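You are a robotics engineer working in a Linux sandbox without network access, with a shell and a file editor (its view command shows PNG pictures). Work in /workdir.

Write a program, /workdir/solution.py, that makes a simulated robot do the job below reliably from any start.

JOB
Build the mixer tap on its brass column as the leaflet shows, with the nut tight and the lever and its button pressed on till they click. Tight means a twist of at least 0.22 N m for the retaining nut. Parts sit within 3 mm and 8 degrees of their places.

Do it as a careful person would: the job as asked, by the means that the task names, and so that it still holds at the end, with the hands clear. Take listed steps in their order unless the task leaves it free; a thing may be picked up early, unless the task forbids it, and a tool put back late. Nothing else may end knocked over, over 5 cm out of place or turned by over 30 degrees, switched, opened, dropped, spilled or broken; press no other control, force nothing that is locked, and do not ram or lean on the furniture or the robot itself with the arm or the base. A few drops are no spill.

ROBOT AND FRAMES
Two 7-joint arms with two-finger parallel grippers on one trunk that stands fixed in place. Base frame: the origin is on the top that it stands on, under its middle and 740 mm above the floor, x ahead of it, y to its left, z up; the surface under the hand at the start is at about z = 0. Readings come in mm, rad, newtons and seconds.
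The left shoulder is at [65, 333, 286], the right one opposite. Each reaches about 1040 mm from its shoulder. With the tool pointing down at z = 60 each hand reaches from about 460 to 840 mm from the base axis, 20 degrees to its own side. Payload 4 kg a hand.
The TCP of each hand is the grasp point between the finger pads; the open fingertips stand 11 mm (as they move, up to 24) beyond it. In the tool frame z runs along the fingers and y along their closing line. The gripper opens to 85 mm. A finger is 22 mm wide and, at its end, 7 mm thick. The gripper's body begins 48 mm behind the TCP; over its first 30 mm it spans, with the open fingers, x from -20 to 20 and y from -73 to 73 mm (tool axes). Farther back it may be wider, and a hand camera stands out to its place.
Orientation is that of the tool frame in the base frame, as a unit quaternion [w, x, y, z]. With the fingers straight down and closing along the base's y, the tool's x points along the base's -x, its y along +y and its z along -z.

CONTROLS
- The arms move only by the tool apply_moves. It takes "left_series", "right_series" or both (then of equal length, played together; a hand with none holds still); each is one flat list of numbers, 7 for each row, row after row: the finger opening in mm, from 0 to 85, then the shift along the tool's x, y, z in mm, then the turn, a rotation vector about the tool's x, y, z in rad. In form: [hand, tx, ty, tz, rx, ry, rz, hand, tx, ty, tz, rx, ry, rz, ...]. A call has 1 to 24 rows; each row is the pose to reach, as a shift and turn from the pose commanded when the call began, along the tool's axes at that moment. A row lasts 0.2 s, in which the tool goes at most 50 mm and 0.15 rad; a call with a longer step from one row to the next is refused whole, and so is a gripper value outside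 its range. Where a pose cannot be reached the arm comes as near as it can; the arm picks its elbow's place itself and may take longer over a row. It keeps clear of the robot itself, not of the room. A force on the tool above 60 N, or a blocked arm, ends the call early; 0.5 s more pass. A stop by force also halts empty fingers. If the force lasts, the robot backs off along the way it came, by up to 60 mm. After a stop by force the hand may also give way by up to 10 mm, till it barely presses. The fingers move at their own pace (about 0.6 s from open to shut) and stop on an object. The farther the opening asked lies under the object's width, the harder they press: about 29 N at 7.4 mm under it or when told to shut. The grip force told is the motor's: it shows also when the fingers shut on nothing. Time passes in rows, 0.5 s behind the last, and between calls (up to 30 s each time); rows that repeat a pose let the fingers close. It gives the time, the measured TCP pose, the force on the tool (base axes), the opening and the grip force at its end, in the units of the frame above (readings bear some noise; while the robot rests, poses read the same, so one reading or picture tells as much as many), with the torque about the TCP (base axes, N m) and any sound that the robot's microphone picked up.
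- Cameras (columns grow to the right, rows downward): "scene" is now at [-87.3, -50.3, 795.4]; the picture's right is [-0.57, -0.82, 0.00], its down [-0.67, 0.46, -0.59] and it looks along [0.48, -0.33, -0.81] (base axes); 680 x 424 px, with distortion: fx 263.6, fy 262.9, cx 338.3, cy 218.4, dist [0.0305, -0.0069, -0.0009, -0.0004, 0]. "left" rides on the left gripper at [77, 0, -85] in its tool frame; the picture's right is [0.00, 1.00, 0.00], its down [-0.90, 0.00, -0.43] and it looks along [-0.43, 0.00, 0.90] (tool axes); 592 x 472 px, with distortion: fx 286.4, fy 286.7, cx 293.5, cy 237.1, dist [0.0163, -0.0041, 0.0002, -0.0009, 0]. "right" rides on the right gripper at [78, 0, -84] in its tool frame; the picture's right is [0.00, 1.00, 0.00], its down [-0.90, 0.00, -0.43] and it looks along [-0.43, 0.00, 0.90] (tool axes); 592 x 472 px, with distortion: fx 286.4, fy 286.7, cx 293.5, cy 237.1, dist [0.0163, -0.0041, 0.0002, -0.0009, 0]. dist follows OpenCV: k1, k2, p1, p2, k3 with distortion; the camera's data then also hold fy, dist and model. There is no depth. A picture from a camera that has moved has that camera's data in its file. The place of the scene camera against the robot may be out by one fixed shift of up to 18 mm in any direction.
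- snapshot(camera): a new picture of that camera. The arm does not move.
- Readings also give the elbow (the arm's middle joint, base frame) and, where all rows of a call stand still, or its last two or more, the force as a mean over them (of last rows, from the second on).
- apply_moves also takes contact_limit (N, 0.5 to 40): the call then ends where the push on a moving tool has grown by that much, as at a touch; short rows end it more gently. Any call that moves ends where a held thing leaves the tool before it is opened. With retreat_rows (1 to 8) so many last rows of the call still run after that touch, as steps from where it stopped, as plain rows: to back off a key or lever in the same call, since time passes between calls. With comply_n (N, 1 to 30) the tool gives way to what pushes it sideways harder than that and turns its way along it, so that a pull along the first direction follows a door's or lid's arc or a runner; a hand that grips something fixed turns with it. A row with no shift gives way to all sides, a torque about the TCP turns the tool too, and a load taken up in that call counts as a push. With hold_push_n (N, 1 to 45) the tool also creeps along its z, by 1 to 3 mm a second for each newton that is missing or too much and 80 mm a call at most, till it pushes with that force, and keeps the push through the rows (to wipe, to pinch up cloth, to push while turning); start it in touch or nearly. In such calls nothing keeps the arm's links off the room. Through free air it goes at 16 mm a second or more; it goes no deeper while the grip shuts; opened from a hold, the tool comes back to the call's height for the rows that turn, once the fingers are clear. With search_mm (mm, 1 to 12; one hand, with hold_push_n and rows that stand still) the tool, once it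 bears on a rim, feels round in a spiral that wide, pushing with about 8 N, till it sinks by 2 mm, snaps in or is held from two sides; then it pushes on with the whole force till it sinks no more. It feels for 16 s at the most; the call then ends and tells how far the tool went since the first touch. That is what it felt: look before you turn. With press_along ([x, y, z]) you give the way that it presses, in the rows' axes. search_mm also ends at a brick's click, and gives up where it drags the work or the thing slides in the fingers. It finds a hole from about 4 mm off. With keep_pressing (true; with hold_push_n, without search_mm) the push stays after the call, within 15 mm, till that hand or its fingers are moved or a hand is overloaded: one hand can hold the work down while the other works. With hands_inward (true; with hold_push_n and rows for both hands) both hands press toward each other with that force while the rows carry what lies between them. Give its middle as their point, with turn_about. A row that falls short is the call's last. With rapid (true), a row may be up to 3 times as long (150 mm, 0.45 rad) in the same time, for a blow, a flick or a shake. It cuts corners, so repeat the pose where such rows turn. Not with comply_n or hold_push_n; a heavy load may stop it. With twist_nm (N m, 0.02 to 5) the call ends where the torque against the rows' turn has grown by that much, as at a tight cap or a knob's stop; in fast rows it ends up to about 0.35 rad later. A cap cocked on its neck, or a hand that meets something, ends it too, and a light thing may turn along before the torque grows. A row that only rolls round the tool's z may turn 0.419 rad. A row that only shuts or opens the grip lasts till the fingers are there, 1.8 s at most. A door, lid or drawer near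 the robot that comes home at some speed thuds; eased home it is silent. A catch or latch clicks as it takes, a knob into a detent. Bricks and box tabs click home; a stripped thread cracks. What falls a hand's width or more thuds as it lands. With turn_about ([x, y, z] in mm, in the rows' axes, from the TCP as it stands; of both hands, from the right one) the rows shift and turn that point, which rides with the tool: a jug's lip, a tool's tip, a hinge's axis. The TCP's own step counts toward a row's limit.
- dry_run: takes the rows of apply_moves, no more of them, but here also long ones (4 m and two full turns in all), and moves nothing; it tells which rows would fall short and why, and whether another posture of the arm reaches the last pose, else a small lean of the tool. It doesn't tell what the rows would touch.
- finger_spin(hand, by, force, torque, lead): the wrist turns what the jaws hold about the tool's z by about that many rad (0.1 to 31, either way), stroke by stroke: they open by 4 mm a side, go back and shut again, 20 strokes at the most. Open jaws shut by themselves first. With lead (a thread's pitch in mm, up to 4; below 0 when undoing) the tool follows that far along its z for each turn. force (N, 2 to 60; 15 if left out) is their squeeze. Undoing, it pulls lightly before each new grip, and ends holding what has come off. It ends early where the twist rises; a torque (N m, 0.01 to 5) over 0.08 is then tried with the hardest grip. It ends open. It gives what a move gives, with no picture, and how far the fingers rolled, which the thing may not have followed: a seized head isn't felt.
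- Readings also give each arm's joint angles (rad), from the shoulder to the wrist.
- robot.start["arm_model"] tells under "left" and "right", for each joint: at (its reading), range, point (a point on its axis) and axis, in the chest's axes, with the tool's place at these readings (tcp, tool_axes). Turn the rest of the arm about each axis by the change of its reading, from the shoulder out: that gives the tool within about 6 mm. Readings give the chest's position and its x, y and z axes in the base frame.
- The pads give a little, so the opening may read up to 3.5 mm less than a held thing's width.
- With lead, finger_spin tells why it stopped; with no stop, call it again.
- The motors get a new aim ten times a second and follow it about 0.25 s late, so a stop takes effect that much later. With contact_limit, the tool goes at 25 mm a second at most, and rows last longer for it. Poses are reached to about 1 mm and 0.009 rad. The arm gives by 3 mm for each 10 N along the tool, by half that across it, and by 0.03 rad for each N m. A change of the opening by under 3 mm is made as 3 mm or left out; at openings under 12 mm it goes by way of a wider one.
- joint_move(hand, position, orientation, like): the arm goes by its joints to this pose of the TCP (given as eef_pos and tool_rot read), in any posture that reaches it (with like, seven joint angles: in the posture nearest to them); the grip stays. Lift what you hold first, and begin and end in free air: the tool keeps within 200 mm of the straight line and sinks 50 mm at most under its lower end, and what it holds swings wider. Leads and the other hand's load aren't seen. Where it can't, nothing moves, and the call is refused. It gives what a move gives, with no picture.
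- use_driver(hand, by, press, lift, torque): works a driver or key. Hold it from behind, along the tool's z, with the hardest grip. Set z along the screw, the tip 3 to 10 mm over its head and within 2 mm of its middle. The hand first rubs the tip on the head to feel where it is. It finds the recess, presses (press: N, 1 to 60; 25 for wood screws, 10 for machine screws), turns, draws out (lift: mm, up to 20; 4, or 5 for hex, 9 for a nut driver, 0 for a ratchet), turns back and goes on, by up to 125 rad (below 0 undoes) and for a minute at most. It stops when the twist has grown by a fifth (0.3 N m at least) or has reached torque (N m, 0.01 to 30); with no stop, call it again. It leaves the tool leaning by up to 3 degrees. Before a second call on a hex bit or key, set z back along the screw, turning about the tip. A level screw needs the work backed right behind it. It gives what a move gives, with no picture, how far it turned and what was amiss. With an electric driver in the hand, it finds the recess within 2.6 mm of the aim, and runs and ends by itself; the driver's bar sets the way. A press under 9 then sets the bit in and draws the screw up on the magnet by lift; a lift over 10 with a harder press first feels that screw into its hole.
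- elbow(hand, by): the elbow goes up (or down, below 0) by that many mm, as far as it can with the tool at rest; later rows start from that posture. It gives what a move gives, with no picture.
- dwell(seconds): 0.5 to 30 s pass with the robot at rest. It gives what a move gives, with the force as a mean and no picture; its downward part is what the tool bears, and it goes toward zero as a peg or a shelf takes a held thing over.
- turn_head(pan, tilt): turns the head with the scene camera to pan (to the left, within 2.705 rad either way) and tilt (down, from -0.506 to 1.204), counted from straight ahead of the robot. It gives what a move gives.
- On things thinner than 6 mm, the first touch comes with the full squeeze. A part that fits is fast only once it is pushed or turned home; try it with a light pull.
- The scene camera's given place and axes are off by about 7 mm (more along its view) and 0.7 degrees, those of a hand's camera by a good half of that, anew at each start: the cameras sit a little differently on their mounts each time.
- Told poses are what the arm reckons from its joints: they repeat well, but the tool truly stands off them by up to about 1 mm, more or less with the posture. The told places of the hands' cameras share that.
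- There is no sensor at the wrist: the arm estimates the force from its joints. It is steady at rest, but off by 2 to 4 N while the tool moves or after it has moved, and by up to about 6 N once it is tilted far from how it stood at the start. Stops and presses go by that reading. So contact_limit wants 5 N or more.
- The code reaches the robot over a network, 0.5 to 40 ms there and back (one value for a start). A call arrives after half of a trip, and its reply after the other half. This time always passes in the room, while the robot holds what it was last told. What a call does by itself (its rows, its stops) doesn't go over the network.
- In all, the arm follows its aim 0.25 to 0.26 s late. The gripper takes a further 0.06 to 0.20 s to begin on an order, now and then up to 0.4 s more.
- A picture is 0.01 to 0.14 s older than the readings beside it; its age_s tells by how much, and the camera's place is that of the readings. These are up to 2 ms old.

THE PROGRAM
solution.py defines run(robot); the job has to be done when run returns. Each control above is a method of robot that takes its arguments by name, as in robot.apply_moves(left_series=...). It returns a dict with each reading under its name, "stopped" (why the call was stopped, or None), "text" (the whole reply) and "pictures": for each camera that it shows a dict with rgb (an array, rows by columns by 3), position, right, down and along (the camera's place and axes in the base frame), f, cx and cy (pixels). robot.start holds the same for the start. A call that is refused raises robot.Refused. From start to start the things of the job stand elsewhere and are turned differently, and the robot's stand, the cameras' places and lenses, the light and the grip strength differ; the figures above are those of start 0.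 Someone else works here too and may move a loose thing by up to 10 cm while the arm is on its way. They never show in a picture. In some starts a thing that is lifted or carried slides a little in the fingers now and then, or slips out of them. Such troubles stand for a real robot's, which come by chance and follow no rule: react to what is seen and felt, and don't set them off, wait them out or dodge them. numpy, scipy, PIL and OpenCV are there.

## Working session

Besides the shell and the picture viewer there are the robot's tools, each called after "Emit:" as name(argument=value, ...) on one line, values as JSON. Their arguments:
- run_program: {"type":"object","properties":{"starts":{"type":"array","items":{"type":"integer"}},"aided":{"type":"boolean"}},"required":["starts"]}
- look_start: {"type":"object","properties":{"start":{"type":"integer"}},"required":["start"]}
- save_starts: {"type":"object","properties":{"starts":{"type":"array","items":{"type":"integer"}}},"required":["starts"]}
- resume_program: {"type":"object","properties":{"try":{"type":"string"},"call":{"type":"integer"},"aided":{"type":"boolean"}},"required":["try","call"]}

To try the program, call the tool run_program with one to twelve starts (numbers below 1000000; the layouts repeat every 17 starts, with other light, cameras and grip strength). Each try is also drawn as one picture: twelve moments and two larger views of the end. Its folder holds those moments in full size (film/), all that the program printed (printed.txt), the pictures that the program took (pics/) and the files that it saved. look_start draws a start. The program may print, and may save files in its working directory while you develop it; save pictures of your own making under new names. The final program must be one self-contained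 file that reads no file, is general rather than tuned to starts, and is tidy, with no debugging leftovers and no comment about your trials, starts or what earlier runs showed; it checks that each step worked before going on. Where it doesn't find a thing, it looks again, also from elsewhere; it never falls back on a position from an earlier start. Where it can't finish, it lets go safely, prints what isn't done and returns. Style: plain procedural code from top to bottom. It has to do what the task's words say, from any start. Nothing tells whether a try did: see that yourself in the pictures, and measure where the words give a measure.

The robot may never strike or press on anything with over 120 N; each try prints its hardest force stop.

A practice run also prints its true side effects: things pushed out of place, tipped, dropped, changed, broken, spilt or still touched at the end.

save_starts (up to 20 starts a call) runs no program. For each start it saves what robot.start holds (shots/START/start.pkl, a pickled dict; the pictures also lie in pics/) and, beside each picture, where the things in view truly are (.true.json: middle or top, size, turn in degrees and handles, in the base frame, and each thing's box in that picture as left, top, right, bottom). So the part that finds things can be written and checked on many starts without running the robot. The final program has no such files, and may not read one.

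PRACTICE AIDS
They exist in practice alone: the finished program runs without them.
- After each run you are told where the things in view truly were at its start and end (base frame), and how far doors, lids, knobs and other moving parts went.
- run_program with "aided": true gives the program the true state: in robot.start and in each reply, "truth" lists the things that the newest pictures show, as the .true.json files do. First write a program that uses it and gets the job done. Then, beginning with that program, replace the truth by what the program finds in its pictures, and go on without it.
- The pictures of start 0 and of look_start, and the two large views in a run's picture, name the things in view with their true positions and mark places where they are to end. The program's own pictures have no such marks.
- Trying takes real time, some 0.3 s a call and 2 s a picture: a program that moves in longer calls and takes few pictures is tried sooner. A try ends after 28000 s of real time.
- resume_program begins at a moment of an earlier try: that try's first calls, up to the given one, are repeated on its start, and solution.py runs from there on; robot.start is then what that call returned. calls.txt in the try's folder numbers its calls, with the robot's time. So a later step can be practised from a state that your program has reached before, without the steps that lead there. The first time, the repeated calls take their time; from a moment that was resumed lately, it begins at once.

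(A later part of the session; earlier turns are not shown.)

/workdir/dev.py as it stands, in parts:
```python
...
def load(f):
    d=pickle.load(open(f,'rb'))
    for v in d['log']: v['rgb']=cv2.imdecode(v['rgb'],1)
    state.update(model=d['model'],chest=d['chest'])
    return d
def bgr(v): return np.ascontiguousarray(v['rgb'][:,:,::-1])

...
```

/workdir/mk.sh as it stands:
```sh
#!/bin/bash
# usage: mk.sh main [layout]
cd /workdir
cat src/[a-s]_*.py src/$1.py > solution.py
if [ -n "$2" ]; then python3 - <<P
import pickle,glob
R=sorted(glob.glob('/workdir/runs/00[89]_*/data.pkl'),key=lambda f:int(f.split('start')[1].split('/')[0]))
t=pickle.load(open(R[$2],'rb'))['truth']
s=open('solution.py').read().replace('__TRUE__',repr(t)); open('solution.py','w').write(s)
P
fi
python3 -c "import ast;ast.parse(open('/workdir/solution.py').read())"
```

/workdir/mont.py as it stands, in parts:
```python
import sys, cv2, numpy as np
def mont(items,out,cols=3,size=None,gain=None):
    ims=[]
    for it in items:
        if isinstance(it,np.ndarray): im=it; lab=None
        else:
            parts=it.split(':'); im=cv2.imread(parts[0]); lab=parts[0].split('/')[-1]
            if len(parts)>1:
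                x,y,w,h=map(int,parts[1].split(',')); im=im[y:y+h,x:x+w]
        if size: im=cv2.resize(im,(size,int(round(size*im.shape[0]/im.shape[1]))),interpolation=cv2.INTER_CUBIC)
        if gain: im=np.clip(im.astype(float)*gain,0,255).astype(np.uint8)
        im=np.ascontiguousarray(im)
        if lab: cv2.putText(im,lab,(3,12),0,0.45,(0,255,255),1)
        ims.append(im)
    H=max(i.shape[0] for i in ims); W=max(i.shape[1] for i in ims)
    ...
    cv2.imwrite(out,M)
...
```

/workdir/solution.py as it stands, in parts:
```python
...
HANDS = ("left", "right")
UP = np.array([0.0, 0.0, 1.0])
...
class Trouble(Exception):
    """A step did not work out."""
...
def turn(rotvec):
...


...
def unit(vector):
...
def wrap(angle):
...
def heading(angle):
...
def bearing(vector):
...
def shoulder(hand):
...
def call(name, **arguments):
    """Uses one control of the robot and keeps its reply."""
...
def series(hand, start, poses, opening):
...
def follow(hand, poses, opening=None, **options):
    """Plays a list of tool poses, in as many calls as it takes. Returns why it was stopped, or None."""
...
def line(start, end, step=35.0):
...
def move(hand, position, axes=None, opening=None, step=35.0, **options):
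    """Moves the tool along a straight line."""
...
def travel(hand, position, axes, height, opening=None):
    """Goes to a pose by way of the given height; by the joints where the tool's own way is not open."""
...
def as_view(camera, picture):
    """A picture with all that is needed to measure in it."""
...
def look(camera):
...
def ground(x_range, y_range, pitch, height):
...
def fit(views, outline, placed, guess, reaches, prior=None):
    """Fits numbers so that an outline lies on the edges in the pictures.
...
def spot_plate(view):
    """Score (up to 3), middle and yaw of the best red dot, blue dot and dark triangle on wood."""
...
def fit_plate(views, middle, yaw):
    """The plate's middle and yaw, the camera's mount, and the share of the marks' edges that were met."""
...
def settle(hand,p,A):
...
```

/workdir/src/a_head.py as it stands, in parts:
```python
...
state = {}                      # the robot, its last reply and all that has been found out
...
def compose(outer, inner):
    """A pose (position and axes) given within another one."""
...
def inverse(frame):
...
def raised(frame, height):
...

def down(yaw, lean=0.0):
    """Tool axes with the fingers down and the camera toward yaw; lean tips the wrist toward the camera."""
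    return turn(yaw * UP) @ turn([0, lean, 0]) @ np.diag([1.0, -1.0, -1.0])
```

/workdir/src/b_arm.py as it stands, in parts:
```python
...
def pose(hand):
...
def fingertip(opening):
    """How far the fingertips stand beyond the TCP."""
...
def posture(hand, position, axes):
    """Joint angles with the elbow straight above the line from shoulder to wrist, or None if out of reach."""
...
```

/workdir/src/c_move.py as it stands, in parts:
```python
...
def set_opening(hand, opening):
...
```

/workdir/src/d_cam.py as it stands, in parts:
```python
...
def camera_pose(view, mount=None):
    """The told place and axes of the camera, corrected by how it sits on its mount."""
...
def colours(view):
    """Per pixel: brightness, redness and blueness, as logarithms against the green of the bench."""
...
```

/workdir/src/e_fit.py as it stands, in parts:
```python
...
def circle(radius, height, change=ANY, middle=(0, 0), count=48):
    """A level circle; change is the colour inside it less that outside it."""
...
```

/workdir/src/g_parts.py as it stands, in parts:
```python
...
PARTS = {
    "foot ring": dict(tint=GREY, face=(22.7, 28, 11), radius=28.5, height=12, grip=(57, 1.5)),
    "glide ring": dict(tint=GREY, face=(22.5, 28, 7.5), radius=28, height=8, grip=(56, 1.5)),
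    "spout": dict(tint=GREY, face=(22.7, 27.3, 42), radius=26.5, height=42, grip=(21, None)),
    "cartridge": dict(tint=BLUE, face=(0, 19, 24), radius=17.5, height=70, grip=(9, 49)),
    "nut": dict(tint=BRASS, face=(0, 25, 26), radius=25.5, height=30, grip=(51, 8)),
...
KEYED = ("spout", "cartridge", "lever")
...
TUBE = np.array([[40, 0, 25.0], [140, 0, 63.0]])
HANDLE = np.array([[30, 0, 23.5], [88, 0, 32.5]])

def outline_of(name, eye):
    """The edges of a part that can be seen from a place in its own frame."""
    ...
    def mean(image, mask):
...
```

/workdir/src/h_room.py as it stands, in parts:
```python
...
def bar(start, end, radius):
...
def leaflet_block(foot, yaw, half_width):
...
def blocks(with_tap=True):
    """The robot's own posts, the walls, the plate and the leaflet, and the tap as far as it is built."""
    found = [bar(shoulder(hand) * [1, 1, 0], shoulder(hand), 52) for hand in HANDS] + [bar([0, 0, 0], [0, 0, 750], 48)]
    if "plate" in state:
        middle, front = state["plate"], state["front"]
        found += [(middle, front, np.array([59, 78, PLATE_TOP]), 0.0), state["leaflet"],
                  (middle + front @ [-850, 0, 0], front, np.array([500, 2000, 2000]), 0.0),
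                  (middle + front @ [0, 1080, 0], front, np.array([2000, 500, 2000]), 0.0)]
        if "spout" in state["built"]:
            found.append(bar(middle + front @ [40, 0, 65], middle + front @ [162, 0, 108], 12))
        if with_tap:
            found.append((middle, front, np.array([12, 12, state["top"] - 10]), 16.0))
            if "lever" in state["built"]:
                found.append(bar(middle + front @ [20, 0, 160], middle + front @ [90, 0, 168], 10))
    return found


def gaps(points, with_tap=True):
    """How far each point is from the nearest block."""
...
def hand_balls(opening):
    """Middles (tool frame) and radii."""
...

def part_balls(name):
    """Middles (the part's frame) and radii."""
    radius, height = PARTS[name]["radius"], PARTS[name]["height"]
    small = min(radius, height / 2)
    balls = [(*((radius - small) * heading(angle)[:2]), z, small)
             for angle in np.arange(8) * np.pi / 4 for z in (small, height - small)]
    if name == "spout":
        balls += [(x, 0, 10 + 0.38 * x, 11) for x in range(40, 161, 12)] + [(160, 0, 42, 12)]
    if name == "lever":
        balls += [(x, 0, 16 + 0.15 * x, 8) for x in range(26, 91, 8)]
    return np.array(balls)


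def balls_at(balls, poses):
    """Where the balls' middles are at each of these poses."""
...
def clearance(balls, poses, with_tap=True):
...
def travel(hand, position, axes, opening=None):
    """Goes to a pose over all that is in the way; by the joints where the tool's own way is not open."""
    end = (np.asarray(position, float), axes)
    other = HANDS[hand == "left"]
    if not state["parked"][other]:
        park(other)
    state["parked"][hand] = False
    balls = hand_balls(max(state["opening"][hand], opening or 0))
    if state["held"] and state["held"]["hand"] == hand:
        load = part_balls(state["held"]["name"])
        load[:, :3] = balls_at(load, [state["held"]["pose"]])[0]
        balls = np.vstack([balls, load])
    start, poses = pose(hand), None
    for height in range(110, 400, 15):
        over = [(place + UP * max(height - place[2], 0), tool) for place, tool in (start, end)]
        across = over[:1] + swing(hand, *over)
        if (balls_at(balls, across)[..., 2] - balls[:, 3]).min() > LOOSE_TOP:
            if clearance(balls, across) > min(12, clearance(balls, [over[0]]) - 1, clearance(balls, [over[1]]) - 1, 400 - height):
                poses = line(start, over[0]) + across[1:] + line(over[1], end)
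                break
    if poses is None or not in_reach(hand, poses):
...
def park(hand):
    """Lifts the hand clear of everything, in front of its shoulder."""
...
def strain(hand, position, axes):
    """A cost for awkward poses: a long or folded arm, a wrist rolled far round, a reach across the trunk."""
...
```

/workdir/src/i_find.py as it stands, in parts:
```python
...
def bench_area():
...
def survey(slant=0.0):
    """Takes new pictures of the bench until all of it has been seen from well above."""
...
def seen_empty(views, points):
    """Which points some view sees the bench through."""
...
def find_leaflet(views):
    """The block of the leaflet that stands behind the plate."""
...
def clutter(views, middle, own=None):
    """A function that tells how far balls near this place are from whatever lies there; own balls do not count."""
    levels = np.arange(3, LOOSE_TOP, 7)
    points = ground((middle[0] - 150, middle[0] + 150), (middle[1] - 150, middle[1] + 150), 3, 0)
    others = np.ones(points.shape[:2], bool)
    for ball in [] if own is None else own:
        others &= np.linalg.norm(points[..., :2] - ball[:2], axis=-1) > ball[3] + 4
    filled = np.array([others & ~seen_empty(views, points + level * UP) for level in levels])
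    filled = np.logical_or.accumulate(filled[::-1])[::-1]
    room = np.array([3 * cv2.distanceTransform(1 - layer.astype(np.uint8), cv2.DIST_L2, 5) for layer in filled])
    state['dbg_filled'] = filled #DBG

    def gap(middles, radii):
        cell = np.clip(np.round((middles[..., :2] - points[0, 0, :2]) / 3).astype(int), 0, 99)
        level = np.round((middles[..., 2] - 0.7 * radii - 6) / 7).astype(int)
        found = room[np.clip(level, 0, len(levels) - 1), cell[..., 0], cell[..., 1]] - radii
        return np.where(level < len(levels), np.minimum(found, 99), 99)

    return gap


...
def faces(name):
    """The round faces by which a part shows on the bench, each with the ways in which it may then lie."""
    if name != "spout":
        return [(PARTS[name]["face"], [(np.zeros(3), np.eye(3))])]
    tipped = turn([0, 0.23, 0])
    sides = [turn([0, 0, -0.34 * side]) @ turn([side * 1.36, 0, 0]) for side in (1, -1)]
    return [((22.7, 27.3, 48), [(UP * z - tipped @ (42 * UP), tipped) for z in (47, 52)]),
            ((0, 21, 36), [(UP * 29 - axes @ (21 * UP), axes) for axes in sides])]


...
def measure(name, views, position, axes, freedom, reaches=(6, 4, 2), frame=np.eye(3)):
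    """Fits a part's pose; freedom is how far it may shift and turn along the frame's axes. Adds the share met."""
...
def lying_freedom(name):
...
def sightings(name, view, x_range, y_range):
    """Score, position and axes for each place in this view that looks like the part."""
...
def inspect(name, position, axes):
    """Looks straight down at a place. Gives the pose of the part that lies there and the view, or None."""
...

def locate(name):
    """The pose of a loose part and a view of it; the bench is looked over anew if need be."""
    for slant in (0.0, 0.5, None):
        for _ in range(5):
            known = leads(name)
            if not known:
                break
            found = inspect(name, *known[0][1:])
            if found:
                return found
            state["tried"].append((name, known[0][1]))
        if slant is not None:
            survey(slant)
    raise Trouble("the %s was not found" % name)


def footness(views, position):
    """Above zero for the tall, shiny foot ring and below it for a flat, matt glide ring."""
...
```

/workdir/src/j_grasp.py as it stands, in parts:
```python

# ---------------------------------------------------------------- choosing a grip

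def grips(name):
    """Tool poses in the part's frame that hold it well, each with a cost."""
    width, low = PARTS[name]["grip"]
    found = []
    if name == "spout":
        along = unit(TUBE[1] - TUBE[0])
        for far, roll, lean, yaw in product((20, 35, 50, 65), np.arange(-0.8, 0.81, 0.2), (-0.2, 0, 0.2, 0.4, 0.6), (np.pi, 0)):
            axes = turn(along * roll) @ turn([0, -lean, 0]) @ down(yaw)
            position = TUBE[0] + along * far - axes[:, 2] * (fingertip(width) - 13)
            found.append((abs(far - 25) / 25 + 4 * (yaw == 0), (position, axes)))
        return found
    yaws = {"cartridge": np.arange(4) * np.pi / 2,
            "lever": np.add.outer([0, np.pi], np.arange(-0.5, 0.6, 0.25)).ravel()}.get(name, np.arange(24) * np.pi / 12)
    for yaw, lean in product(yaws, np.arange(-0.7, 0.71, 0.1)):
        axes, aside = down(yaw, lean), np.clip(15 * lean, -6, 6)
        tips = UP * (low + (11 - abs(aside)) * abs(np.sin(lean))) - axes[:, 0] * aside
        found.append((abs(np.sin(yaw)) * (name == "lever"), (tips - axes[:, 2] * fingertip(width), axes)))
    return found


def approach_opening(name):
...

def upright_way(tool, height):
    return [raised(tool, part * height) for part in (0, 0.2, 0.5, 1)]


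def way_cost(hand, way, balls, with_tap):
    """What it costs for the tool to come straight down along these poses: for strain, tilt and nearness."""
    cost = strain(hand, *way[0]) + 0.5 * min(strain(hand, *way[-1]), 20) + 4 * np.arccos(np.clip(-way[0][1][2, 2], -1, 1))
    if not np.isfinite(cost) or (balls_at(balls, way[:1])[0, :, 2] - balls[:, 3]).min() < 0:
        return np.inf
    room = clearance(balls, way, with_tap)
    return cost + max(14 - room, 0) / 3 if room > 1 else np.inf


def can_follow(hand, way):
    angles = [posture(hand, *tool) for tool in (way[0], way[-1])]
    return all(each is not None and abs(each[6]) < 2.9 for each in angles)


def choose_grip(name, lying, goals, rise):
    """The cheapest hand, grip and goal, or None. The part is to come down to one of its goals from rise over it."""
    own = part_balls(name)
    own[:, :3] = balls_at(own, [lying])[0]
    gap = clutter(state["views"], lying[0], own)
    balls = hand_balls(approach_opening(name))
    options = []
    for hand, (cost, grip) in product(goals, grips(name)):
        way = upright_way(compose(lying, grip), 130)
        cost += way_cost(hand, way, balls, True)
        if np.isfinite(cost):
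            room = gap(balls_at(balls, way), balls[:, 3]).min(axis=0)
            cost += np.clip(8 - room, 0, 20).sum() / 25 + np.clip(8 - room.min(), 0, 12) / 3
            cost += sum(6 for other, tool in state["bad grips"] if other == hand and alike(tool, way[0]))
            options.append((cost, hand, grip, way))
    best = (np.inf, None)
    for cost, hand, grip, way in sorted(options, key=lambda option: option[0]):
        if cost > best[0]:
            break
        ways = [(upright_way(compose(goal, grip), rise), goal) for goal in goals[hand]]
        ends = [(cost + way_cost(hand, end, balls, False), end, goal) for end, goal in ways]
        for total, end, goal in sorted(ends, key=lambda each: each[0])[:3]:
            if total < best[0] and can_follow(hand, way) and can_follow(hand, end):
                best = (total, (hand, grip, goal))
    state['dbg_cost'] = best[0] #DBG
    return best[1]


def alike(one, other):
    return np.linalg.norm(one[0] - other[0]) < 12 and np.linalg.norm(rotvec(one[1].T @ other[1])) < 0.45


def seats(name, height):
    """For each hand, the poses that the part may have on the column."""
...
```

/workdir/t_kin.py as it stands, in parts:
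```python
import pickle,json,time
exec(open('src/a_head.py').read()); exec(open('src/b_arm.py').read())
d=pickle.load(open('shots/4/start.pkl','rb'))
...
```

```bash
cd /workdir && python3 - <<'P'
def sub(f,a,b):
    s=open(f).read(); assert a in s,(f,a); open(f,'w').write(s.replace(a,b))
sub('src/i_find.py','''    room = np.array([3 * cv2.distanceTransform(1 - layer.astype(np.uint8), cv2.DIST_L2, 5) for layer in filled])
''','''    room = 3 * np.minimum([cv2.distanceTransform(1 - layer.astype(np.uint8), cv2.DIST_L2, 5) for layer in filled], 99)
''')
sub('src/a_head.py','''def down(yaw''','''def backed(tool, distance):
    return tool[0] - distance * tool[1][:, 2], tool[1]


def down(yaw''')
sub('src/h_room.py','''def part_balls(name):
    """Middles (the part's frame) and radii."""''','''def part_balls(name, frame):
    """Middles and radii for a part in this pose."""''')
sub('src/h_room.py','''(x, 0, 16 + 0.15 * x, 8) for x in range(26, 91, 8)]
    return np.array(balls)''','''(x, 0, 16 + 0.15 * x, 8) for x in range(26, 91, 8)]
    balls = np.array(balls)
    return np.column_stack([balls_at(balls, [frame])[0], balls[:, 3]])''')
sub('src/h_room.py','''        load = part_balls(state["held"]["name"])
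        load[:, :3] = balls_at(load, [state["held"]["pose"]])[0]
        balls = np.vstack([balls, load])
''','''        balls = np.vstack([balls, part_balls(state["held"]["name"], state["held"]["pose"])])
''')
sub('src/h_room.py','''            found.append(bar(middle + front @ [40, 0, 65], middle + front @ [162, 0, 108], 12))
''','''            found += [bar(middle + front @ [40, 0, 65], middle + front @ [156, 0, 108], 11),
                      bar(middle + front @ [160, 0, 80], middle + front @ [160.1, 0, 104], 12)]
''')
s=open('src/j_grasp.py').read()
a=s.index('def upright_way'); b=s.index('def alike')
s=s[:a]+'''def way_cost(hand, way, balls, with_tap):
    """What it costs for the tool to come along these poses, from the last to the first: in strain, tilt and nearness."""
    cost = strain(hand, *way[0]) + 0.5 * min(strain(hand, *way[-1]), 20) + 4 * np.arccos(np.clip(-way[0][1][2, 2], -1, 1))
    if not np.isfinite(cost) or (balls_at(balls, way[:1])[0, :, 2] - balls[:, 3]).min() < 0:
        return np.inf
    room = clearance(balls, way, with_tap)
    return cost + max(14 - room, 0) / 3 if room > 1 else np.inf


def can_follow(hand, way):
    angles = [posture(hand, *tool) for tool in (way[0], way[-1])]
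    return all(each is not None and abs(each[6]) < 2.9 for each in angles)


def choose_grip(name, lying, goals, rise):
    """The cheapest hand, grip and goal, or None. The part is to come down to one of its goals from rise over it."""
    gap = clutter(state["views"], lying[0], part_balls(name, lying))
    balls = hand_balls(approach_opening(name))
    options = []
    for hand, (cost, grip) in product(goals, grips(name)):
        way = [backed(compose(lying, grip), distance) for distance in (0, 20, 45, HOVER)]
        way += [raised(way[-1], height) for height in (30, 70)]
        cost += way_cost(hand, way, balls, True)
        if np.isfinite(cost):
            room = gap(balls_at(balls, way), balls[:, 3]).min(axis=0)
            cost += np.clip(8 - room, 0, 20).sum() / 25 + np.clip(8 - room.min(), 0, 12) / 3
            cost += max(8 - clearance(part_balls(name, inverse(grip)), way[1:]), 0)
            cost += sum(6 for other, tool in state["bad grips"] if other == hand and alike(tool, way[0]))
            options.append((cost, hand, grip, way))
    best = (np.inf, None)
    for cost, hand, grip, way in sorted(options, key=lambda option: option[0]):
        if cost > best[0]:
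            break
        ways = [([raised(compose(goal, grip), part * rise) for part in (0, 0.3, 1)], goal) for goal in goals[hand]]
        ends = [(cost + way_cost(hand, end, balls, False), end, goal) for end, goal in ways]
        for total, end, goal in sorted(ends, key=lambda each: each[0])[:3]:
            if total < best[0] and can_follow(hand, way) and can_follow(hand, end):
                best = (total, (hand, grip, goal))
    state['dbg_cost'] = best[0] #DBG
    return best[1]


'''+s[b:]
s=s.replace('''choosing a grip
''','''choosing a grip

HOVER = 75.0                    # how far from its grip the hand stops to look again

''').replace('np.arange(-0.7, 0.71, 0.1)','np.arange(-0.8, 0.81, 0.1)')
open('src/j_grasp.py','w').write(s)
s=open('t_plan.py').read()
s=s.replace('''        out+=f"{n[:4]} "+(f"{r[0][0]} {state['dbg_cost']:.1f} l{np.arccos(-(ly[1]@r[1][1])[2,2]):.1f}" if r else 'NONE')+' | \'''','''        if r is None: out+=n+' NONE | '; continue
        if state['dbg_cost']>5 or n=='spout':
            tool=compose(ly,r[1]); B=hand_balls(approach_opening(n)); way=[backed(tool,x) for x in (0,20,45,75)]
            state['built'].pop(); g=clutter(state['views'],ly[0],part_balls(n,ly))(balls_at(B,way),B[:,3]).min()
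            out+=f"{n[:4]} {r[0][0]} {state['dbg_cost']:.1f} tilt{np.arccos(min(1,-tool[1][2,2])):.1f} st{strain(r[0],*tool):.1f} room{clearance(B,way):.0f} gap{g:.0f} "+(f"x{r[1][0][0]:.0f} cam{r[1][1][0,0]:.0f}" if n=='spout' else '')+' | '; state['built'].append(n)''')
open('t_plan.py','w').write(s)
P
(python3 t_plan.py 0 1 2 3 4 5 6 7 8 > /tmp/a & python3 t_plan.py 9 10 11 12 13 14 15 16 > /tmp/b; wait); cat /tmp/a /tmp/b
```

```text
0 spou r 10.5 tilt0.8 st2.5 room23 gap5 x57 cam-1 | leve r 12.2 tilt0.3 st0.6 room6 gap-17  |  7s
1 glid l 5.6 tilt0.6 st0.8 room32 gap11  | spou l 3.6 tilt0.3 st0.8 room73 gap39 x59 cam-1 | limi l 19.9 tilt0.6 st2.3 room17 gap-27  |  9s
2 spou l 14.5 tilt0.0 st0.3 room161 gap-20 x57 cam-1 |  8s
3 glid r 5.1 tilt0.6 st0.3 room33 gap9  | spou r 10.6 tilt0.0 st0.2 room75 gap-17 x57 cam-1 | dome r 8.2 tilt0.8 st0.7 room26 gap48  |  6s
4 spou l 2.9 tilt0.1 st0.0 room134 gap18 x68 cam-1 |  9s
5 spou r 3.2 tilt0.0 st0.3 room189 gap4 x57 cam-1 | dome r 5.8 tilt0.7 st0.1 room14 gap14  |  6s
6 glid r 6.7 tilt0.0 st1.3 room19 gap-2  | spou l 6.0 tilt0.5 st1.5 room75 gap21 x59 cam-1 | limi l 12.3 tilt0.7 st0.0 room32 gap-6  |  9s
7 spou l 4.9 tilt0.4 st0.9 room66 gap21 x59 cam-1 |  9s
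8 spou r 7.1 tilt0.2 st2.5 room71 gap8 x85 cam-1 | leve r 19.2 tilt0.7 st0.1 room30 gap9  |  6s
9 spou r 6.0 tilt0.4 st0.2 room53 gap5 x55 cam-1 |  6s
10 spou r 13.6 tilt0.3 st0.7 room124 gap-6 x55 cam-1 |  6s
11 foot r 11.3 tilt0.0 st1.7 room19 gap-11  | spou l 5.4 tilt0.4 st1.3 room91 gap17 x57 cam-1 | limi l 9.0 tilt0.4 st0.7 room73 gap-1  |  9s
12 spou r 1.8 tilt0.2 st0.3 room52 gap20 x59 cam-1 |  8s
13 spou r 2.2 tilt0.0 st1.0 room151 gap21 x57 cam-1 | leve r 11.1 tilt0.0 st0.2 room3 gap-17  |  6s
14 spou r 1.5 tilt0.2 st0.3 room200 gap8 x59 cam-1 | glid r 5.1 tilt0.2 st1.6 room57 gap6  | limi r 6.7 tilt0.8 st0.1 room21 gap9  | leve r 5.6 tilt0.5 st0.0 room40 gap8  |  7s
15 spou r 2.4 tilt0.0 st0.3 room250 gap6 x57 cam-1 | leve r 12.4 tilt0.6 st0.1 room4 gap2  |  6s
16 spou l 3.2 tilt0.3 st0.3 room116 gap21 x59 cam-1 |  9s
```

```bash
cd /workdir && cat >> src/j_grasp.py <<'P'


def free_places(name):
    """For each hand, poses in which the part can stand on a bare piece of the bench, handy for the next grip."""
    points = ground((150, 480), (state["plate"][1] - 480, state["plate"][1] + 480), 10, 4)
    bare_bench = seen_empty(state["views"], points) & (gaps(points + 70 * UP) > 30) & (gaps(points) > 5)
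    room = 10 * cv2.distanceTransform(np.pad(bare_bench, 1).astype(np.uint8), cv2.DIST_L2, 5)[1:-1, 1:-1]
    tipped = turn([0, SPOUT_TIP, 0]) if name == "spout" else np.eye(3)
    shift = UP * 5.5 * (name == "spout")
    places = {}
    for hand in state["column"]:
        options = []
        for place, yaw in product(points[::3, ::3][room[::3, ::3] > 35], np.arange(12) * np.pi / 6):
            goal = (place * [1, 1, 0] + shift, turn(yaw * UP) @ tipped)
            balls = part_balls(name, goal)
            cells = np.clip(np.round((balls[:, :2] - points[0, 0, :2]) / 10).astype(int), 0, np.array(room.shape) - 1)
            spare = (room[cells[:, 0], cells[:, 1]] - balls[:, 3]).min()
            toward = shoulder(hand) - place
            awry = abs(wrap(yaw - bearing(toward))) * (name in KEYED)
            if spare > 12 and awry < 2.1:
                options.append((abs(np.hypot(*toward[:2]) - 340) / 40 + max(50 - spare, 0) / 10, yaw, goal))
        options.sort(key=lambda option: option[0])
        yaws = [option[1] for option in options]
        places[hand] = [options[yaws.index(yaw)][2] for yaw in set(yaws)]
    return places
P
python3 - <<'P'
def sub(f,a,b):
    s=open(f).read(); assert a in s,(f,a); open(f,'w').write(s.replace(a,b))
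sub('src/i_find.py','tipped = turn([0, 0.23, 0])','tipped = turn([0, SPOUT_TIP, 0])')
sub('src/g_parts.py','HANDLE = np','SPOUT_TIP = 0.23                # how far the spout tips forward when it stands on the bench\nHANDLE = np')
sub('src/i_find.py','''def locate(name):
    """The pose of a loose part and a view of it; the bench is looked over anew if need be."""
''','''def locate(name):
    """The pose of a loose part and a view of it; the bench is looked over anew if need be."""
    last = state.pop("last seen", None)
    found = last and inspect(name, *last)
    if found:
        return found
''')
P
cat > src/k_handle.py <<'P'


# ---------------------------------------------------------------- handling a part
# A hold is the part's pose in the tool's frame.

def slid(name, hold, numbers):
    """A hold after the part has slid sideways and along itself, tipped between the pads and spun about itself."""
    side = unit(np.cross([0, 1, 0], hold[1][:, 2]))
    shift = numbers[0] * side + numbers[1] * np.cross(side, [0, 1, 0])
    pivot, axis = (TUBE[0], unit(TUBE[1] - TUBE[0])) if name == "spout" else (np.zeros(3), UP)
    spin, tip = turn(numbers[3] * axis), turn([0, numbers[2], 0])
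    pads = UP * (fingertip(PARTS[name]["grip"][0]) - 6)
    return compose((pads + shift - tip @ pads, tip), compose(hold, (pivot - spin @ pivot, spin)))


def fit_hold(name, view, hold, guess, freedom, reaches=(6, 4, 2)):
    """How the part has slid from this hold, and the share of its edges that were met."""
    def placed(numbers, _):
        return (*compose(view["tool"], slid(name, hold, numbers)), None)

    freedom = np.array(freedom, float) * [1, 1, 1, 1 if name in ("spout", "lever") else 1e-3]
    return fit([view], lambda eye: outline_of(name, eye), placed, guess, reaches, freedom)


def check_hold():
    """Looks at the part in the fingers and corrects the hold if it has slid."""
    held = state["held"]
    name, view = held["name"], look(held["hand"])
    tag('held', name) #DBG
    numbers, met = fit_hold(name, view, held["first"], held["look"], LOOSE_HOLD)
    change = numbers - held["bias"]
    dbg(' held', np.round(change, 2), round(met, 2), 'of', round(held['met'], 2), 'w', state["reply"][held["hand"] + "_width"]) #DBG
    if np.linalg.norm(change / [1.2, 2.5, 0.05, 0.05]) > 1:
        held["pose"], held["look"] = slid(name, held["first"], change), numbers
    truth_hold() #DBG


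LOOSE_HOLD = (8, 8, 0.3, 0.3)


def come_to(name, hand, grip, lying, view):
    """Brings the open fingers round the part, looking once more on the way. Gives the part's pose."""
    travel(hand, *backed(compose(lying, grip), HOVER), approach_opening(name))
    hover = look(hand)
    tag('hover', name) #DBG
    state["views"].append(hover)
    position, axes, met = measure(name, [hover], *lying, lying_freedom(name))
    dbg(' hover', np.round(position - lying[0], 1), round(met, 2)) #DBG
    if met < 0.3 or np.linalg.norm(position - lying[0]) > 6:
        raise Trouble("the %s is no longer where it was" % name)
    if name in ("foot ring", "glide ring") and (footness([view, hover], position) > 0) != (name == "foot ring"):
        state["tried"].append((name, state.pop("last seen")[0]))
        raise Trouble("that ring is not the %s" % name)
    lying = measure(name, [view, hover], position, axes, lying_freedom(name), (3, 2))[:2]
    truth_lying(name, lying) #DBG
    tool = compose(lying, grip)
    stop = follow(hand, line(pose(hand), backed(tool, 45)) + line(backed(tool, 45), tool, 4), contact_limit=7)
    if stop and np.linalg.norm(pose(hand)[0] - tool[0]) > (5 if name == "spout" else 2):
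        state["bad grips"].append((hand, tool))
        raise Trouble("a finger met something beside the %s" % name)
    if not stop:
        settle(hand, *tool)
    return lying


def take(name, hand, grip, lying):
    """Shuts the fingers on the part and lifts it."""
    tool = pose(hand)
    width = set_opening(hand, 0)
    view = look(hand)
    tag('shut', name) #DBG
    hold = inverse(grip)
    hold = (hold[0] - tool[1].T @ (tool[0] - compose(lying, grip)[0]) * [1, 0, 1], hold[1])
    numbers, met = fit_hold(name, view, hold, np.zeros(4), (5, 3, 0.05, 0.1) if name == "spout" else (5, 0.05, 0.001, 0.1))
    dbg(' shut', width, np.round(numbers, 2), round(met, 2)) #DBG
    if abs(width - PARTS[name]["grip"][0]) > 4 or met < 0.25 or abs(numbers[0]) > 6:
        set_opening(hand, approach_opening(name))
        state["bad grips"].append((hand, tool))
        raise Trouble("the fingers did not close on the %s as they should" % name)
    hold = slid(name, hold, numbers)
    bias, met = fit_hold(name, view, hold, np.zeros(4), LOOSE_HOLD, (3, 2))
    dbg(' bias', np.round(bias, 2), round(met, 2)) #DBG
    state["held"] = {"hand": hand, "name": name, "pose": hold, "first": hold, "bias": bias, "look": bias, "met": met}
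    truth_hold() #DBG
    state["tried"].append((name, lying[0]))
    go(hand, line(tool, backed(tool, 20), 7) + line(backed(tool, 20), backed(tool, HOVER), 20))


def pick_up(name, goals, rise):
    """Finds the part and takes it so that it can go to one of the goals. Gives that goal."""
    for _ in range(3):
        lying, view = locate(name)
        state["last seen"] = lying
        choice = choose_grip(name, lying, goals, rise)
        direct = choice is not None
        choice = choice or choose_grip(name, lying, free_places(name), 100)
        if choice is None:
            state["tried"].append((name, state.pop("last seen")[0]))
            raise Trouble("no hand can take the %s where it lies" % name)
        hand, grip, goal = choice
        dbg(' plan', hand, direct, round(state['dbg_cost'], 1), 'tilt', round(float(np.arccos(min(1, -compose(lying, grip)[1][2, 2]))), 2), np.round(grip[0])) #DBG
        take(name, hand, grip, come_to(name, hand, grip, lying, view))
        if direct:
            return goal
        set_down(goal)
    raise Trouble("the %s cannot be taken the right way round" % name)


def holding_at(goal, height=0.0):
    """The tool's pose with the held part this high over a goal."""
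    return compose(raised(goal, height), inverse(state["held"]["pose"]))


def height_over(goal):
    return compose(pose(state["held"]["hand"]), state["held"]["pose"])[0][2] - goal[0][2]


def lower(goal, height, step=2.5):
    """Lowers the held part to this height over a goal. Gives whether it met something on the way."""
    hand = state["held"]["hand"]
    stop = follow(hand, line(holding_at(goal, height_over(goal)), holding_at(goal, height), step), contact_limit=10)
    if stop and "left the tool" in stop:
        raise Trouble("the %s slipped out" % state["held"]["name"])
    return bool(stop)


def let_go(height):
    """Opens the fingers and lifts their tips to this height."""
    hand, name = state["held"]["hand"], state["held"]["name"]
    set_opening(hand, approach_opening(name) - 3)
    state["held"] = None
    rise(hand, height)


def rise(hand, height):
    tool = pose(hand)
    climb = height + fingertip(state["opening"][hand]) + 8 - tool[0][2]
    if climb > 0:
        go(hand, line(tool, raised(tool, min(climb, 15)), 8) + line(raised(tool, min(climb, 15)), raised(tool, climb), 25))


def set_down(goal):
    """Stands the held part on the bench."""
    hand, name = state["held"]["hand"], state["held"]["name"]
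    travel(hand, *holding_at(goal, 70))
    check_hold()
    go(hand, line(pose(hand), holding_at(goal, 25)))
    lower(goal, -12)
    state["last seen"] = compose(pose(hand), state["held"]["pose"])
    state["tried"] = [(other, place) for other, place in state["tried"] if np.linalg.norm(place - goal[0]) > 60]
    let_go(LOOSE_TOP)
P
cat > src/l_build.py <<'P'


# ---------------------------------------------------------------- building the tap

# The leaflet's steps: the part, the height of the tap when its turn comes, and the height of its underside when it is on.
STEPS = (("foot ring", 98, 20), ("glide ring", 98, 32), ("spout", 98, 40), ("glide ring", 98, 82), ("cartridge", 98, 82),
         ("nut", 152, 95.5), ("limiter ring", 152, 121), ("dome", 152, 90), ("lever", 152, 137.4), ("button", 164.4, 160))
DEEPEST = 53.0                  # a ring that is let go here slides down by itself; deeper, the knuckles meet the column


def put_on(name, seat):
    """Takes the part and lowers it onto the tap."""
    slides = seat < DEEPEST and name != "spout"
    depth = DEEPEST if slides else seat
    entry = state["top"] - depth
    goal = pick_up(name, seats(name, depth), entry + 14)
    hand = state["held"]["hand"]
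    travel(hand, *holding_at(goal, entry + 14))
    for attempt in range(3):
        check_hold()
        settle(hand, *holding_at(goal, entry + 5))
        touched = lower(goal, 0 if slides else -8)
        dbg(' lowered', touched, round(height_over(goal), 1), state['reply'][hand + '_contact_force']) #DBG
        if height_over(goal) > SLACK:
            call("apply_moves", **series(hand, pose(hand), [pose(hand)] * 3, 0), hold_push_n=10, search_mm=4,
                 press_along=[float(v) for v in -pose(hand)[1][2]])
            dbg(' searched', round(height_over(goal), 1), state['reply']['text'][:300]) #DBG
        if abs(height_over(goal)) <= SLACK:
            let_go(max(state["top"], seat + PARTS[name]["height"]) + 12)
            return
        go(hand, line(pose(hand), raised(pose(hand), entry + 14 - height_over(goal)), 6))
    raise Trouble("the %s does not go on" % name)


SLACK = 2.5


def over_tap(height, opening):
    """The handiest hand, and its upright pose with the fingertips at this height on the column's axis."""
    options = [(strain(hand, column + UP * 200, down(yaw)) + 0.5 * state["parked"][hand], hand, column, down(yaw))
               for hand, column in state["column"].items() for yaw in bearing(state["front"][:, 0]) + np.arange(8) * np.pi / 4]
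    _, hand, column, axes = min(options, key=lambda option: option[0])
    return hand, (column + UP * (height + fingertip(opening)), axes)


def tighten():
    """Screws the nut down till it is tight."""
    hand, tool = over_tap(103.5, 51)
    travel(hand, *raised(tool, 65), 66)
    if follow(hand, line(pose(hand), tool, 4), contact_limit=8):
        raise Trouble("the fingers did not get round the nut")
    settle(hand, *tool)
    stops = 0
    for _ in range(6):
        reply = call("finger_spin", hand=hand, by=12.0, force=20, torque=0.33, lead=0 if stops else 1.5)
        dbg(' spin', reply['stopped'], reply.get('fingers rolled'), reply.get('strokes'), round(pose(hand)[0][2] - tool[0][2], 1), reply['text'][:0]) #DBG
        stops = stops + 1 if reply["stopped"] and "torque" in reply["stopped"] else 0
        if stops == 2:
            break
    state["opening"][hand] = 66
    set_opening(hand, 66)
    rise(hand, state["top"] + 12)
    if stops < 2:
        raise Trouble("the nut did not get tight")


def press_home(name, top, force, clicks):
    """Presses on the part with shut fingertips till it has clicked."""
    hand, tool = over_tap(top, 0)
    for push in (force, force + 10):
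        if state["clicks"] > clicks:
            return
        travel(hand, *raised(tool, 25), 0)
        set_opening(hand, 0)
        follow(hand, line(pose(hand), raised(tool, -8), 2.5), contact_limit=6)
        dbg(' touch', round(pose(hand)[0][2] - tool[0][2], 1), state['clicks']) #DBG
        call("apply_moves", **series(hand, pose(hand), [pose(hand)] * 12, 0), hold_push_n=push)
        dbg(' pressed', round(pose(hand)[0][2] - tool[0][2], 1), state['clicks']) #DBG
        rise(hand, top + 20)
    if state["clicks"] == clicks:
        raise Trouble("the %s did not click" % name)


def recover():
    """After a trouble: notes a lost part, stands a held one on the bench, and lifts the hands."""
    held = state["held"]
    if held and abs(state["reply"][held["hand"] + "_width"] - PARTS[held["name"]]["grip"][0]) > 4:
        state["held"] = None
    for hand in HANDS:
        if not state["parked"][hand]:
            tool = pose(hand)
            if tool[0][2] < 100 and not state["held"]:
                move(hand, *backed(tool, HOVER), step=15)
            rise(hand, state["top"] + 12)
    if state["held"]:
        hand, grip = held["hand"], inverse(held["pose"])
        balls = hand_balls(approach_opening(held["name"]))
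        goals = free_places(held["name"])[hand]
        set_down(min(goals, key=lambda goal: way_cost(hand, [raised(compose(goal, grip), z) for z in (2, 40, 100)], balls, True)))


def do_step(name, top, seat):
    state.update({"top": top, "bad grips": []})
    state.pop("last seen", None)
    clicks = state["clicks"]
    for tries_left in range(7, -1, -1):
        try:
            put_on(name, seat)
            break
        except Trouble as trouble:
            if not tries_left:
                raise
            print("Trying again, since %s." % trouble)
            recover()
    state["built"].append(name)
    state["top"] = max(top, seat + PARTS[name]["height"])
    if name == "nut":
        tighten()
    if name == "lever":
        press_home(name, 165.5, 26, clicks)
    if name == "button":
        press_home(name, 175, 14, clicks)
P
cat > src/m_start.py <<'P'


# ---------------------------------------------------------------- getting ready

def find_plate():
    """Finds the plate in the first pictures or, failing that, in new ones."""
    views = [as_view(camera, picture) for camera, picture in state["reply"]["pictures"].items()]
    score, middle, yaw = max((spot_plate(view) for view in views), key=lambda each: each[0])
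    dbg('plate', round(score, 2), middle) #DBG
    for pan, tilt in product((0, -0.7, 0.7), (0.95, 0.7)):
        if score > 1.6:
            break
        for hand in HANDS:
            park(hand)
        call("turn_head", pan=pan, tilt=tilt)
        score, middle, yaw = max((spot_plate(look(camera)) for camera in ("scene",) + HANDS), key=lambda each: each[0])
    if score <= 1.6:
        raise Trouble("the plate with the column was not found")
    state["plate"], state["front"] = middle * [1, 1, 0], turn((yaw + np.pi) * UP)
    state["leaflet"] = leaflet_block(state["plate"] + 65 * heading(yaw), yaw, 260)


def calibrate(hand):
    """Looks at the plate from all round, to learn the column's place and how this hand's camera sits."""
    middle, yaw = state["plate"], bearing(-state["front"][:, 0])
    azimuth = bearing(middle - shoulder(hand))
    poses = [(middle + 200 * UP, down(azimuth + roll)) for roll in (-2.4, -0.8, 0.8, 2.4)]
    poses += [(middle + height * UP - back * heading(yaw), down(yaw, lean))
              for height, lean, back in ((135, 0, 0), (150, 0.45, 30), (150, -0.3, 60))]
    views = []
    for tool in poses:
        if can_follow(hand, [tool]):
            travel(hand, *tool, 85)
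            call("dwell", seconds=0.5)
            views.append(look(hand))
            tag('cal') #DBG
    spots = [spot_plate(view) for view in views[:4]]
    column, yaw, mount, met = fit_plate(views, np.mean([each[1] for each in spots], axis=0), max(spots, key=lambda each: each[0])[2])
    dbg('cal', hand, len(views), np.round(column, 1), round(met, 2), np.round(mount[:3], 1)) #DBG
    if met < 0.6:
        raise Trouble("the %s camera does not show the plate's marks" % hand)
    state["mount"][hand], state["column"][hand] = mount, column
    state["plate"], state["front"] = column, turn((yaw + np.pi) * UP)
    return views


def get_ready(robot):
    state.update(robot=robot, reply=robot.start, model=robot.start["arm_model"], chest=np.array(robot.start["chest position"]),
                 opening=dict.fromkeys(HANDS, 85.0), mount=dict.fromkeys(HANDS + ("scene",), np.zeros(6)), column={},
                 parked=dict.fromkeys(HANDS, False), built=[], top=STEPS[0][1], held=None, clicks=0)
    find_plate()
    for hand in HANDS:
        park(hand)
    views = []
    for hand in HANDS:
        if np.hypot(*(state["plate"] - shoulder(hand))[:2]) < 620:
            views += calibrate(hand)
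    survey()
    state["leaflet"] = find_leaflet(views + state["views"])
P
cat > src/z_dev.py <<'P'


import pickle,time
LOG=[]; CALLS=[0]
RENAME={'spout':'swivel spout','cartridge':'mixer cartridge','nut':'retaining nut','dome':'cover dome','lever':'tap lever','button':'cover button'}
def dbg(*a): print(*a)
def note(v): v['tag']=''; v['truth']=state['reply'].get('truth'); v['call']=CALLS[0]; LOG.append(v)
def tag(*a):
    LOG[-1]['tag']=' '.join(a[::-1])
    if state['held']: LOG[-1]['held']=dict(state['held'])
def trace(name,r):
    CALLS[0]+=1
    if r.get('stopped') and name!='finger_spin' and 'push on' not in r['stopped']: print('  STOP',CALLS[0],name,r['stopped'][:90])
    if r.get('heard'): print('  HEARD',CALLS[0],r['heard'])
    for h in HANDS:
        if h+'_joint angles' in r: state['q3']=max(state.get('q3',0),abs(r[h+'_joint angles'][2]))
def true_pose(t):
    n=t['name']; c=np.array(t['centre'],float); A=turn(np.radians(t['yaw']-90)*UP)
    if n=='swivel spout': A=A@turn([0,np.radians(t['tilt']),0]); return c-A@[73,0,39.5],A
    c[2]=t['foot_top_z'][0]
    if n=='tap lever': c=c-37*A[:,0]
    if n=='mixer cartridge': c=c-2*A[:,0]
    return c,A
def truth_lying(name,ly,label='lying'):
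    ts=[t for t in state['reply'].get('truth') or [] if t['name']==RENAME.get(name,name)]
    if not ts: return
    t=min(ts,key=lambda t:np.linalg.norm(true_pose(t)[0]-ly[0])); p,A=true_pose(t)
    print('  T',label,np.round(ly[0]-p,1),'tilt',round(float(np.degrees(np.arccos(min(1,ly[1][2,2]))))),t['tilt'],('yaw %.0f'%np.degrees(wrap(bearing(ly[1][:,0])-bearing(A[:,0]))) if name in KEYED else ''))
def truth_hold(): h=state['held']; truth_lying(h['name'],compose(pose(h['hand']),h['pose']),'hold')
def save():
    log=[{k:(cv2.imencode('.png',x)[1] if k=='rgb' else x) for k,x in v.items() if k in('camera','rgb','told','lens','dist','tool','width','tag','truth','call','held')} for v in LOG]
    pickle.dump(dict(log=log,**{k:state.get(k) for k in('mount','column','front','model','chest','plate','leaflet')}),open('data.pkl','wb'))
def run(robot):
    np.set_printoptions(precision=2,suppress=True); t0=time.time()
    try:
        get_ready(robot)
        for step in STEPS:
            print('==',step[0],'call',CALLS[0],'t',state['reply']['t'])
            do_step(*step)
        print('DONE')
    except Trouble as e:
        print('FAILED',e)
    finally:
        save()
    if not state['held']:
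        for hand in HANDS: park(hand)
    print('calls',CALLS[0],'pics',len(LOG),'q3',state['q3'],'t',state['reply']['t'],'real',round(time.time()-t0))
P
./mk.sh z_dev && wc solution.py
```

```text
 1524  9421 73717 solution.py
```

Emit:
run_program(starts=[12], aided=true)

```text
start 12: the program ran to its end; ended at 209 s after 158 calls; force stops 0; side effects: none; picture: runs/021_start12/film.png
truly, at the start (base frame, mm): foot ring middle [256.0, 257.0, 6.0], turned -141.0 degrees; glide ring middle [215.0, 409.0, 4.0], turned 38.0 degrees; swivel spout middle [237.0, 32.0, 28.0], turned -51.0 degrees; glide ring middle [176.0, -172.0, 4.0], turned 1.0 degrees; mixer cartridge middle [422.0, -273.0, 35.0], turned -109.0 degrees; limiter ring middle [146.0, 199.0, 5.0], turned 63.0 degrees; cover dome middle [378.0, -183.0, 22.0], turned 155.0 degrees; retaining nut middle [309.0, -475.0, 15.0], turned -6.0 degrees; tap lever middle [315.0, -301.0, 17.0], turned 29.0 degrees; cover button middle [142.0, -256.0, 8.0], turned -163.0 degrees; leaflet middle [608.0, -65.0, 133.0], turned -88.0 degrees; spout rest middle [395.0, 237.0, 23.0], turned 0.0 degrees
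truly, at the end (base frame, mm): foot ring middle [256.0, 257.0, 6.0], turned -141.0 degrees; glide ring middle [215.0, 409.0, 4.0], turned 38.0 degrees; swivel spout middle [237.0, 32.0, 28.0], turned -51.0 degrees; glide ring middle [176.0, -172.0, 4.0], turned 1.0 degrees; mixer cartridge middle [422.0, -273.0, 35.0], turned -109.0 degrees; limiter ring middle [146.0, 199.0, 5.0], turned 63.0 degrees; cover dome middle [378.0, -183.0, 22.0], turned 155.0 degrees; retaining nut middle [309.0, -475.0, 15.0], turned -6.0 degrees; tap lever middle [315.0, -301.0, 17.0], turned 29.0 degrees; cover button middle [142.0, -256.0, 8.0], turned -163.0 degrees; spout rest middle [395.0, 237.0, 23.0], turned 0.0 degrees; filter cartridge middle [285.0, 535.0, 48.0], turned 25.0 degrees; filter cartridge middle [355.0, 605.0, 48.0], turned 50.0 degrees; leaflet middle [608.0, -65.0, 133.0], turned -88.0 degrees
plate 2.96 [390. -30.  20.]
cal left 7 [384.6 -35.9   0. ] 0.96 [-1.1 -2.5 -6.1]
cal right 7 [385.6 -37.3   0. ] 0.96 [ 3.2 -1.3 -5.1]
joint move right [  55. -472.  316.]
== foot ring call 95 t 127.0
 inspect foot ring [ 173. -170.    0.] [(0.77, array([ 174., -172.,   -0.]))]
 plan left True 2.1 tilt 0.0 [ 0.  0. 21.]
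 hover [ 0.1 -2.5  0. ] 0.75
 footness 7.16 0.106 0.173
Trying again, since that ring is not the foot ring.
 inspect foot ring [217. 408.   0.] [(0.7, array([215., 409.,   0.]))]
 plan left True 4.1 tilt 0.4 [ 2. -1. 24.]
 hover [ 3.5 -1.8 -0. ] 0.67
 footness 7.0 0.068 0.104
Trying again, since that ring is not the foot ring.
 inspect foot ring [ 383. -194.    0.] [(0.16, array([ 376., -183.,   -0.]))]
 plan right True 1.3 tilt 0.0 [ 0. -0. 21.]
 hover [ 1.3 -0.4  0. ] 0.21
Trying again, since the foot ring is no longer where it was.
 inspect foot ring [ 376. -183.   -0.] [(0.17, array([ 377., -185.,   -0.]))]
 plan right True 0.3 tilt 0.0 [-0.  0. 21.]
 hover [ 1.4 -1.9  0. ] 0.22
Trying again, since the foot ring is no longer where it was.
 inspect foot ring [ 377. -185.   -0.] [(0.2, array([ 380., -184.,   -0.]))]
 plan right True 0.3 tilt 0.0 [-0. -0. 21.]
 hover [-1.5  1.7  0. ] 0.18
Trying again, since the foot ring is no longer where it was.
 inspect foot ring [ 380. -184.   -0.] [(0.19, array([ 378., -184.,   -0.]))]
 plan right True 0.3 tilt 0.0 [-0.  0. 21.]
 hover [ 1.4 -2.6  0. ] 0.21
Trying again, since the foot ring is no longer where it was.
 inspect foot ring [ 378. -184.   -0.] [(0.19, array([ 378., -187.,   -0.]))]
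 plan right True 0.2 tilt 0.0 [-0. -0. 21.]
 hover [1.3 3.4 0. ] 0.25
Trying again, since the foot ring is no longer where it was.
 inspect foot ring [ 378. -187.   -0.] [(0.2, array([ 378., -186.,   -0.]))]
 plan right True 0.1 tilt 0.0 [-0. -0. 21.]
 hover [1.9 2.3 0. ] 0.27
FAILED the foot ring is no longer where it was
calls 158 pics 40 q3 1.623 t 208.6 real 263
```

```bash
cd /workdir && cat >> dev.py <<'P'
def run_data(r):
    f=glob.glob(f'/workdir/runs/{r}*/data.pkl')[0]; d=load(f); state.pop('bench',None)
    state.update({k:d[k] for k in('mount','column','front','plate','leaflet')}); state.update(built=[],top=98,held=None,parked={h:True for h in HANDS},tried=[])
    for v in d['log']:
        if v['tag'] in('cal',''): colours(v)
    return d
P
python3 - <<'P'
exec(open('dev.py').read())
d=run_data('021'); ims=[]
sv=[v for v in d['log'][3:] if v['tag']=='']
for v in sv:
    S=sightings('foot ring',v,*bench_area()); print(v['call'],v['camera'],camera_pose(v)[0].round(),[(round(s,2),p[:2].round()) for s,p,_ in S])
    for s,p,A in S:
        face=p+circle(25.3,11)[:,:3]; print('    ',p.round(),[round(np.mean(seen_empty([w],face)),2) for w in sv])
    ims.append(bgr(v))
mont(ims,'v/a.png',4,390)
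P
```

```text
69 right [ 403. -523.  416.] [(0.3, array([ 377., -159.]))]
     [ 377. -159.    0.] [np.float64(0.0), np.float64(0.0), np.float64(0.1), np.float64(0.75), np.float64(0.0), np.float64(0.0), np.float64(0.0)]
75 right [   4. -519.  413.] []
79 right [ 196. -218.  413.] [(0.64, array([ 175., -173.]))]
     [ 175. -173.    0.] [np.float64(0.0), np.float64(0.0), np.float64(0.0), np.float64(0.0), np.float64(0.0), np.float64(0.0), np.float64(0.0)]
82 right [315. -36. 414.] [(0.96, array([ 177., -172.])), (0.44, array([ 383., -194.])), (0.22, array([291.,  88.]))]
     [ 177. -172.    0.] [np.float64(0.0), np.float64(0.0), np.float64(0.0), np.float64(0.0), np.float64(0.0), np.float64(0.0), np.float64(0.0)]
     [ 383. -194.    0.] [np.float64(0.65), np.float64(0.0), np.float64(0.42), np.float64(0.0), np.float64(0.0), np.float64(0.0), np.float64(0.0)]
     [291.  88.   0.] [np.float64(0.0), np.float64(0.0), np.float64(0.0), np.float64(0.15), np.float64(0.9), np.float64(0.6), np.float64(0.0)]
87 left [406. 232. 415.] [(0.93, array([217., 408.])), (0.85, array([256., 257.])), (0.06, array([282.,  64.]))]
     [217. 408.   0.] [np.float64(0.0), np.float64(0.0), np.float64(0.0), np.float64(0.0), np.float64(0.0), np.float64(0.08), np.float64(0.0)]
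     [256. 257.   0.] [np.float64(0.0), np.float64(0.0), np.float64(0.0), np.float64(0.0), np.float64(0.0), np.float64(0.67), np.float64(0.0)]
     [282.  64.  -0.] [np.float64(0.0), np.float64(0.0), np.float64(0.0), np.float64(0.65), np.float64(0.0), np.float64(0.46), np.float64(0.0)]
91 left [-27. 201. 414.] [(0.96, array([ 173., -170.])), (0.56, array([257., 256.]))]
     [ 173. -170.    0.] [np.float64(0.0), np.float64(0.0), np.float64(0.0), np.float64(0.0), np.float64(0.0), np.float64(0.0), np.float64(0.0)]
     [257. 256.   0.] [np.float64(0.0), np.float64(0.0), np.float64(0.0), np.float64(0.0), np.float64(0.0), np.float64(0.69), np.float64(0.0)]
95 left [192. 510. 414.] [(0.82, array([215., 410.])), (0.22, array([256., 257.]))]
     [215. 410.   0.] [np.float64(0.0), np.float64(0.0), np.float64(0.0), np.float64(0.0), np.float64(0.0), np.float64(0.08), np.float64(0.0)]
     [256. 257.   0.] [np.float64(0.0), np.float64(0.0), np.float64(0.0), np.float64(0.0), np.float64(0.0), np.float64(0.67), np.float64(0.0)]
```

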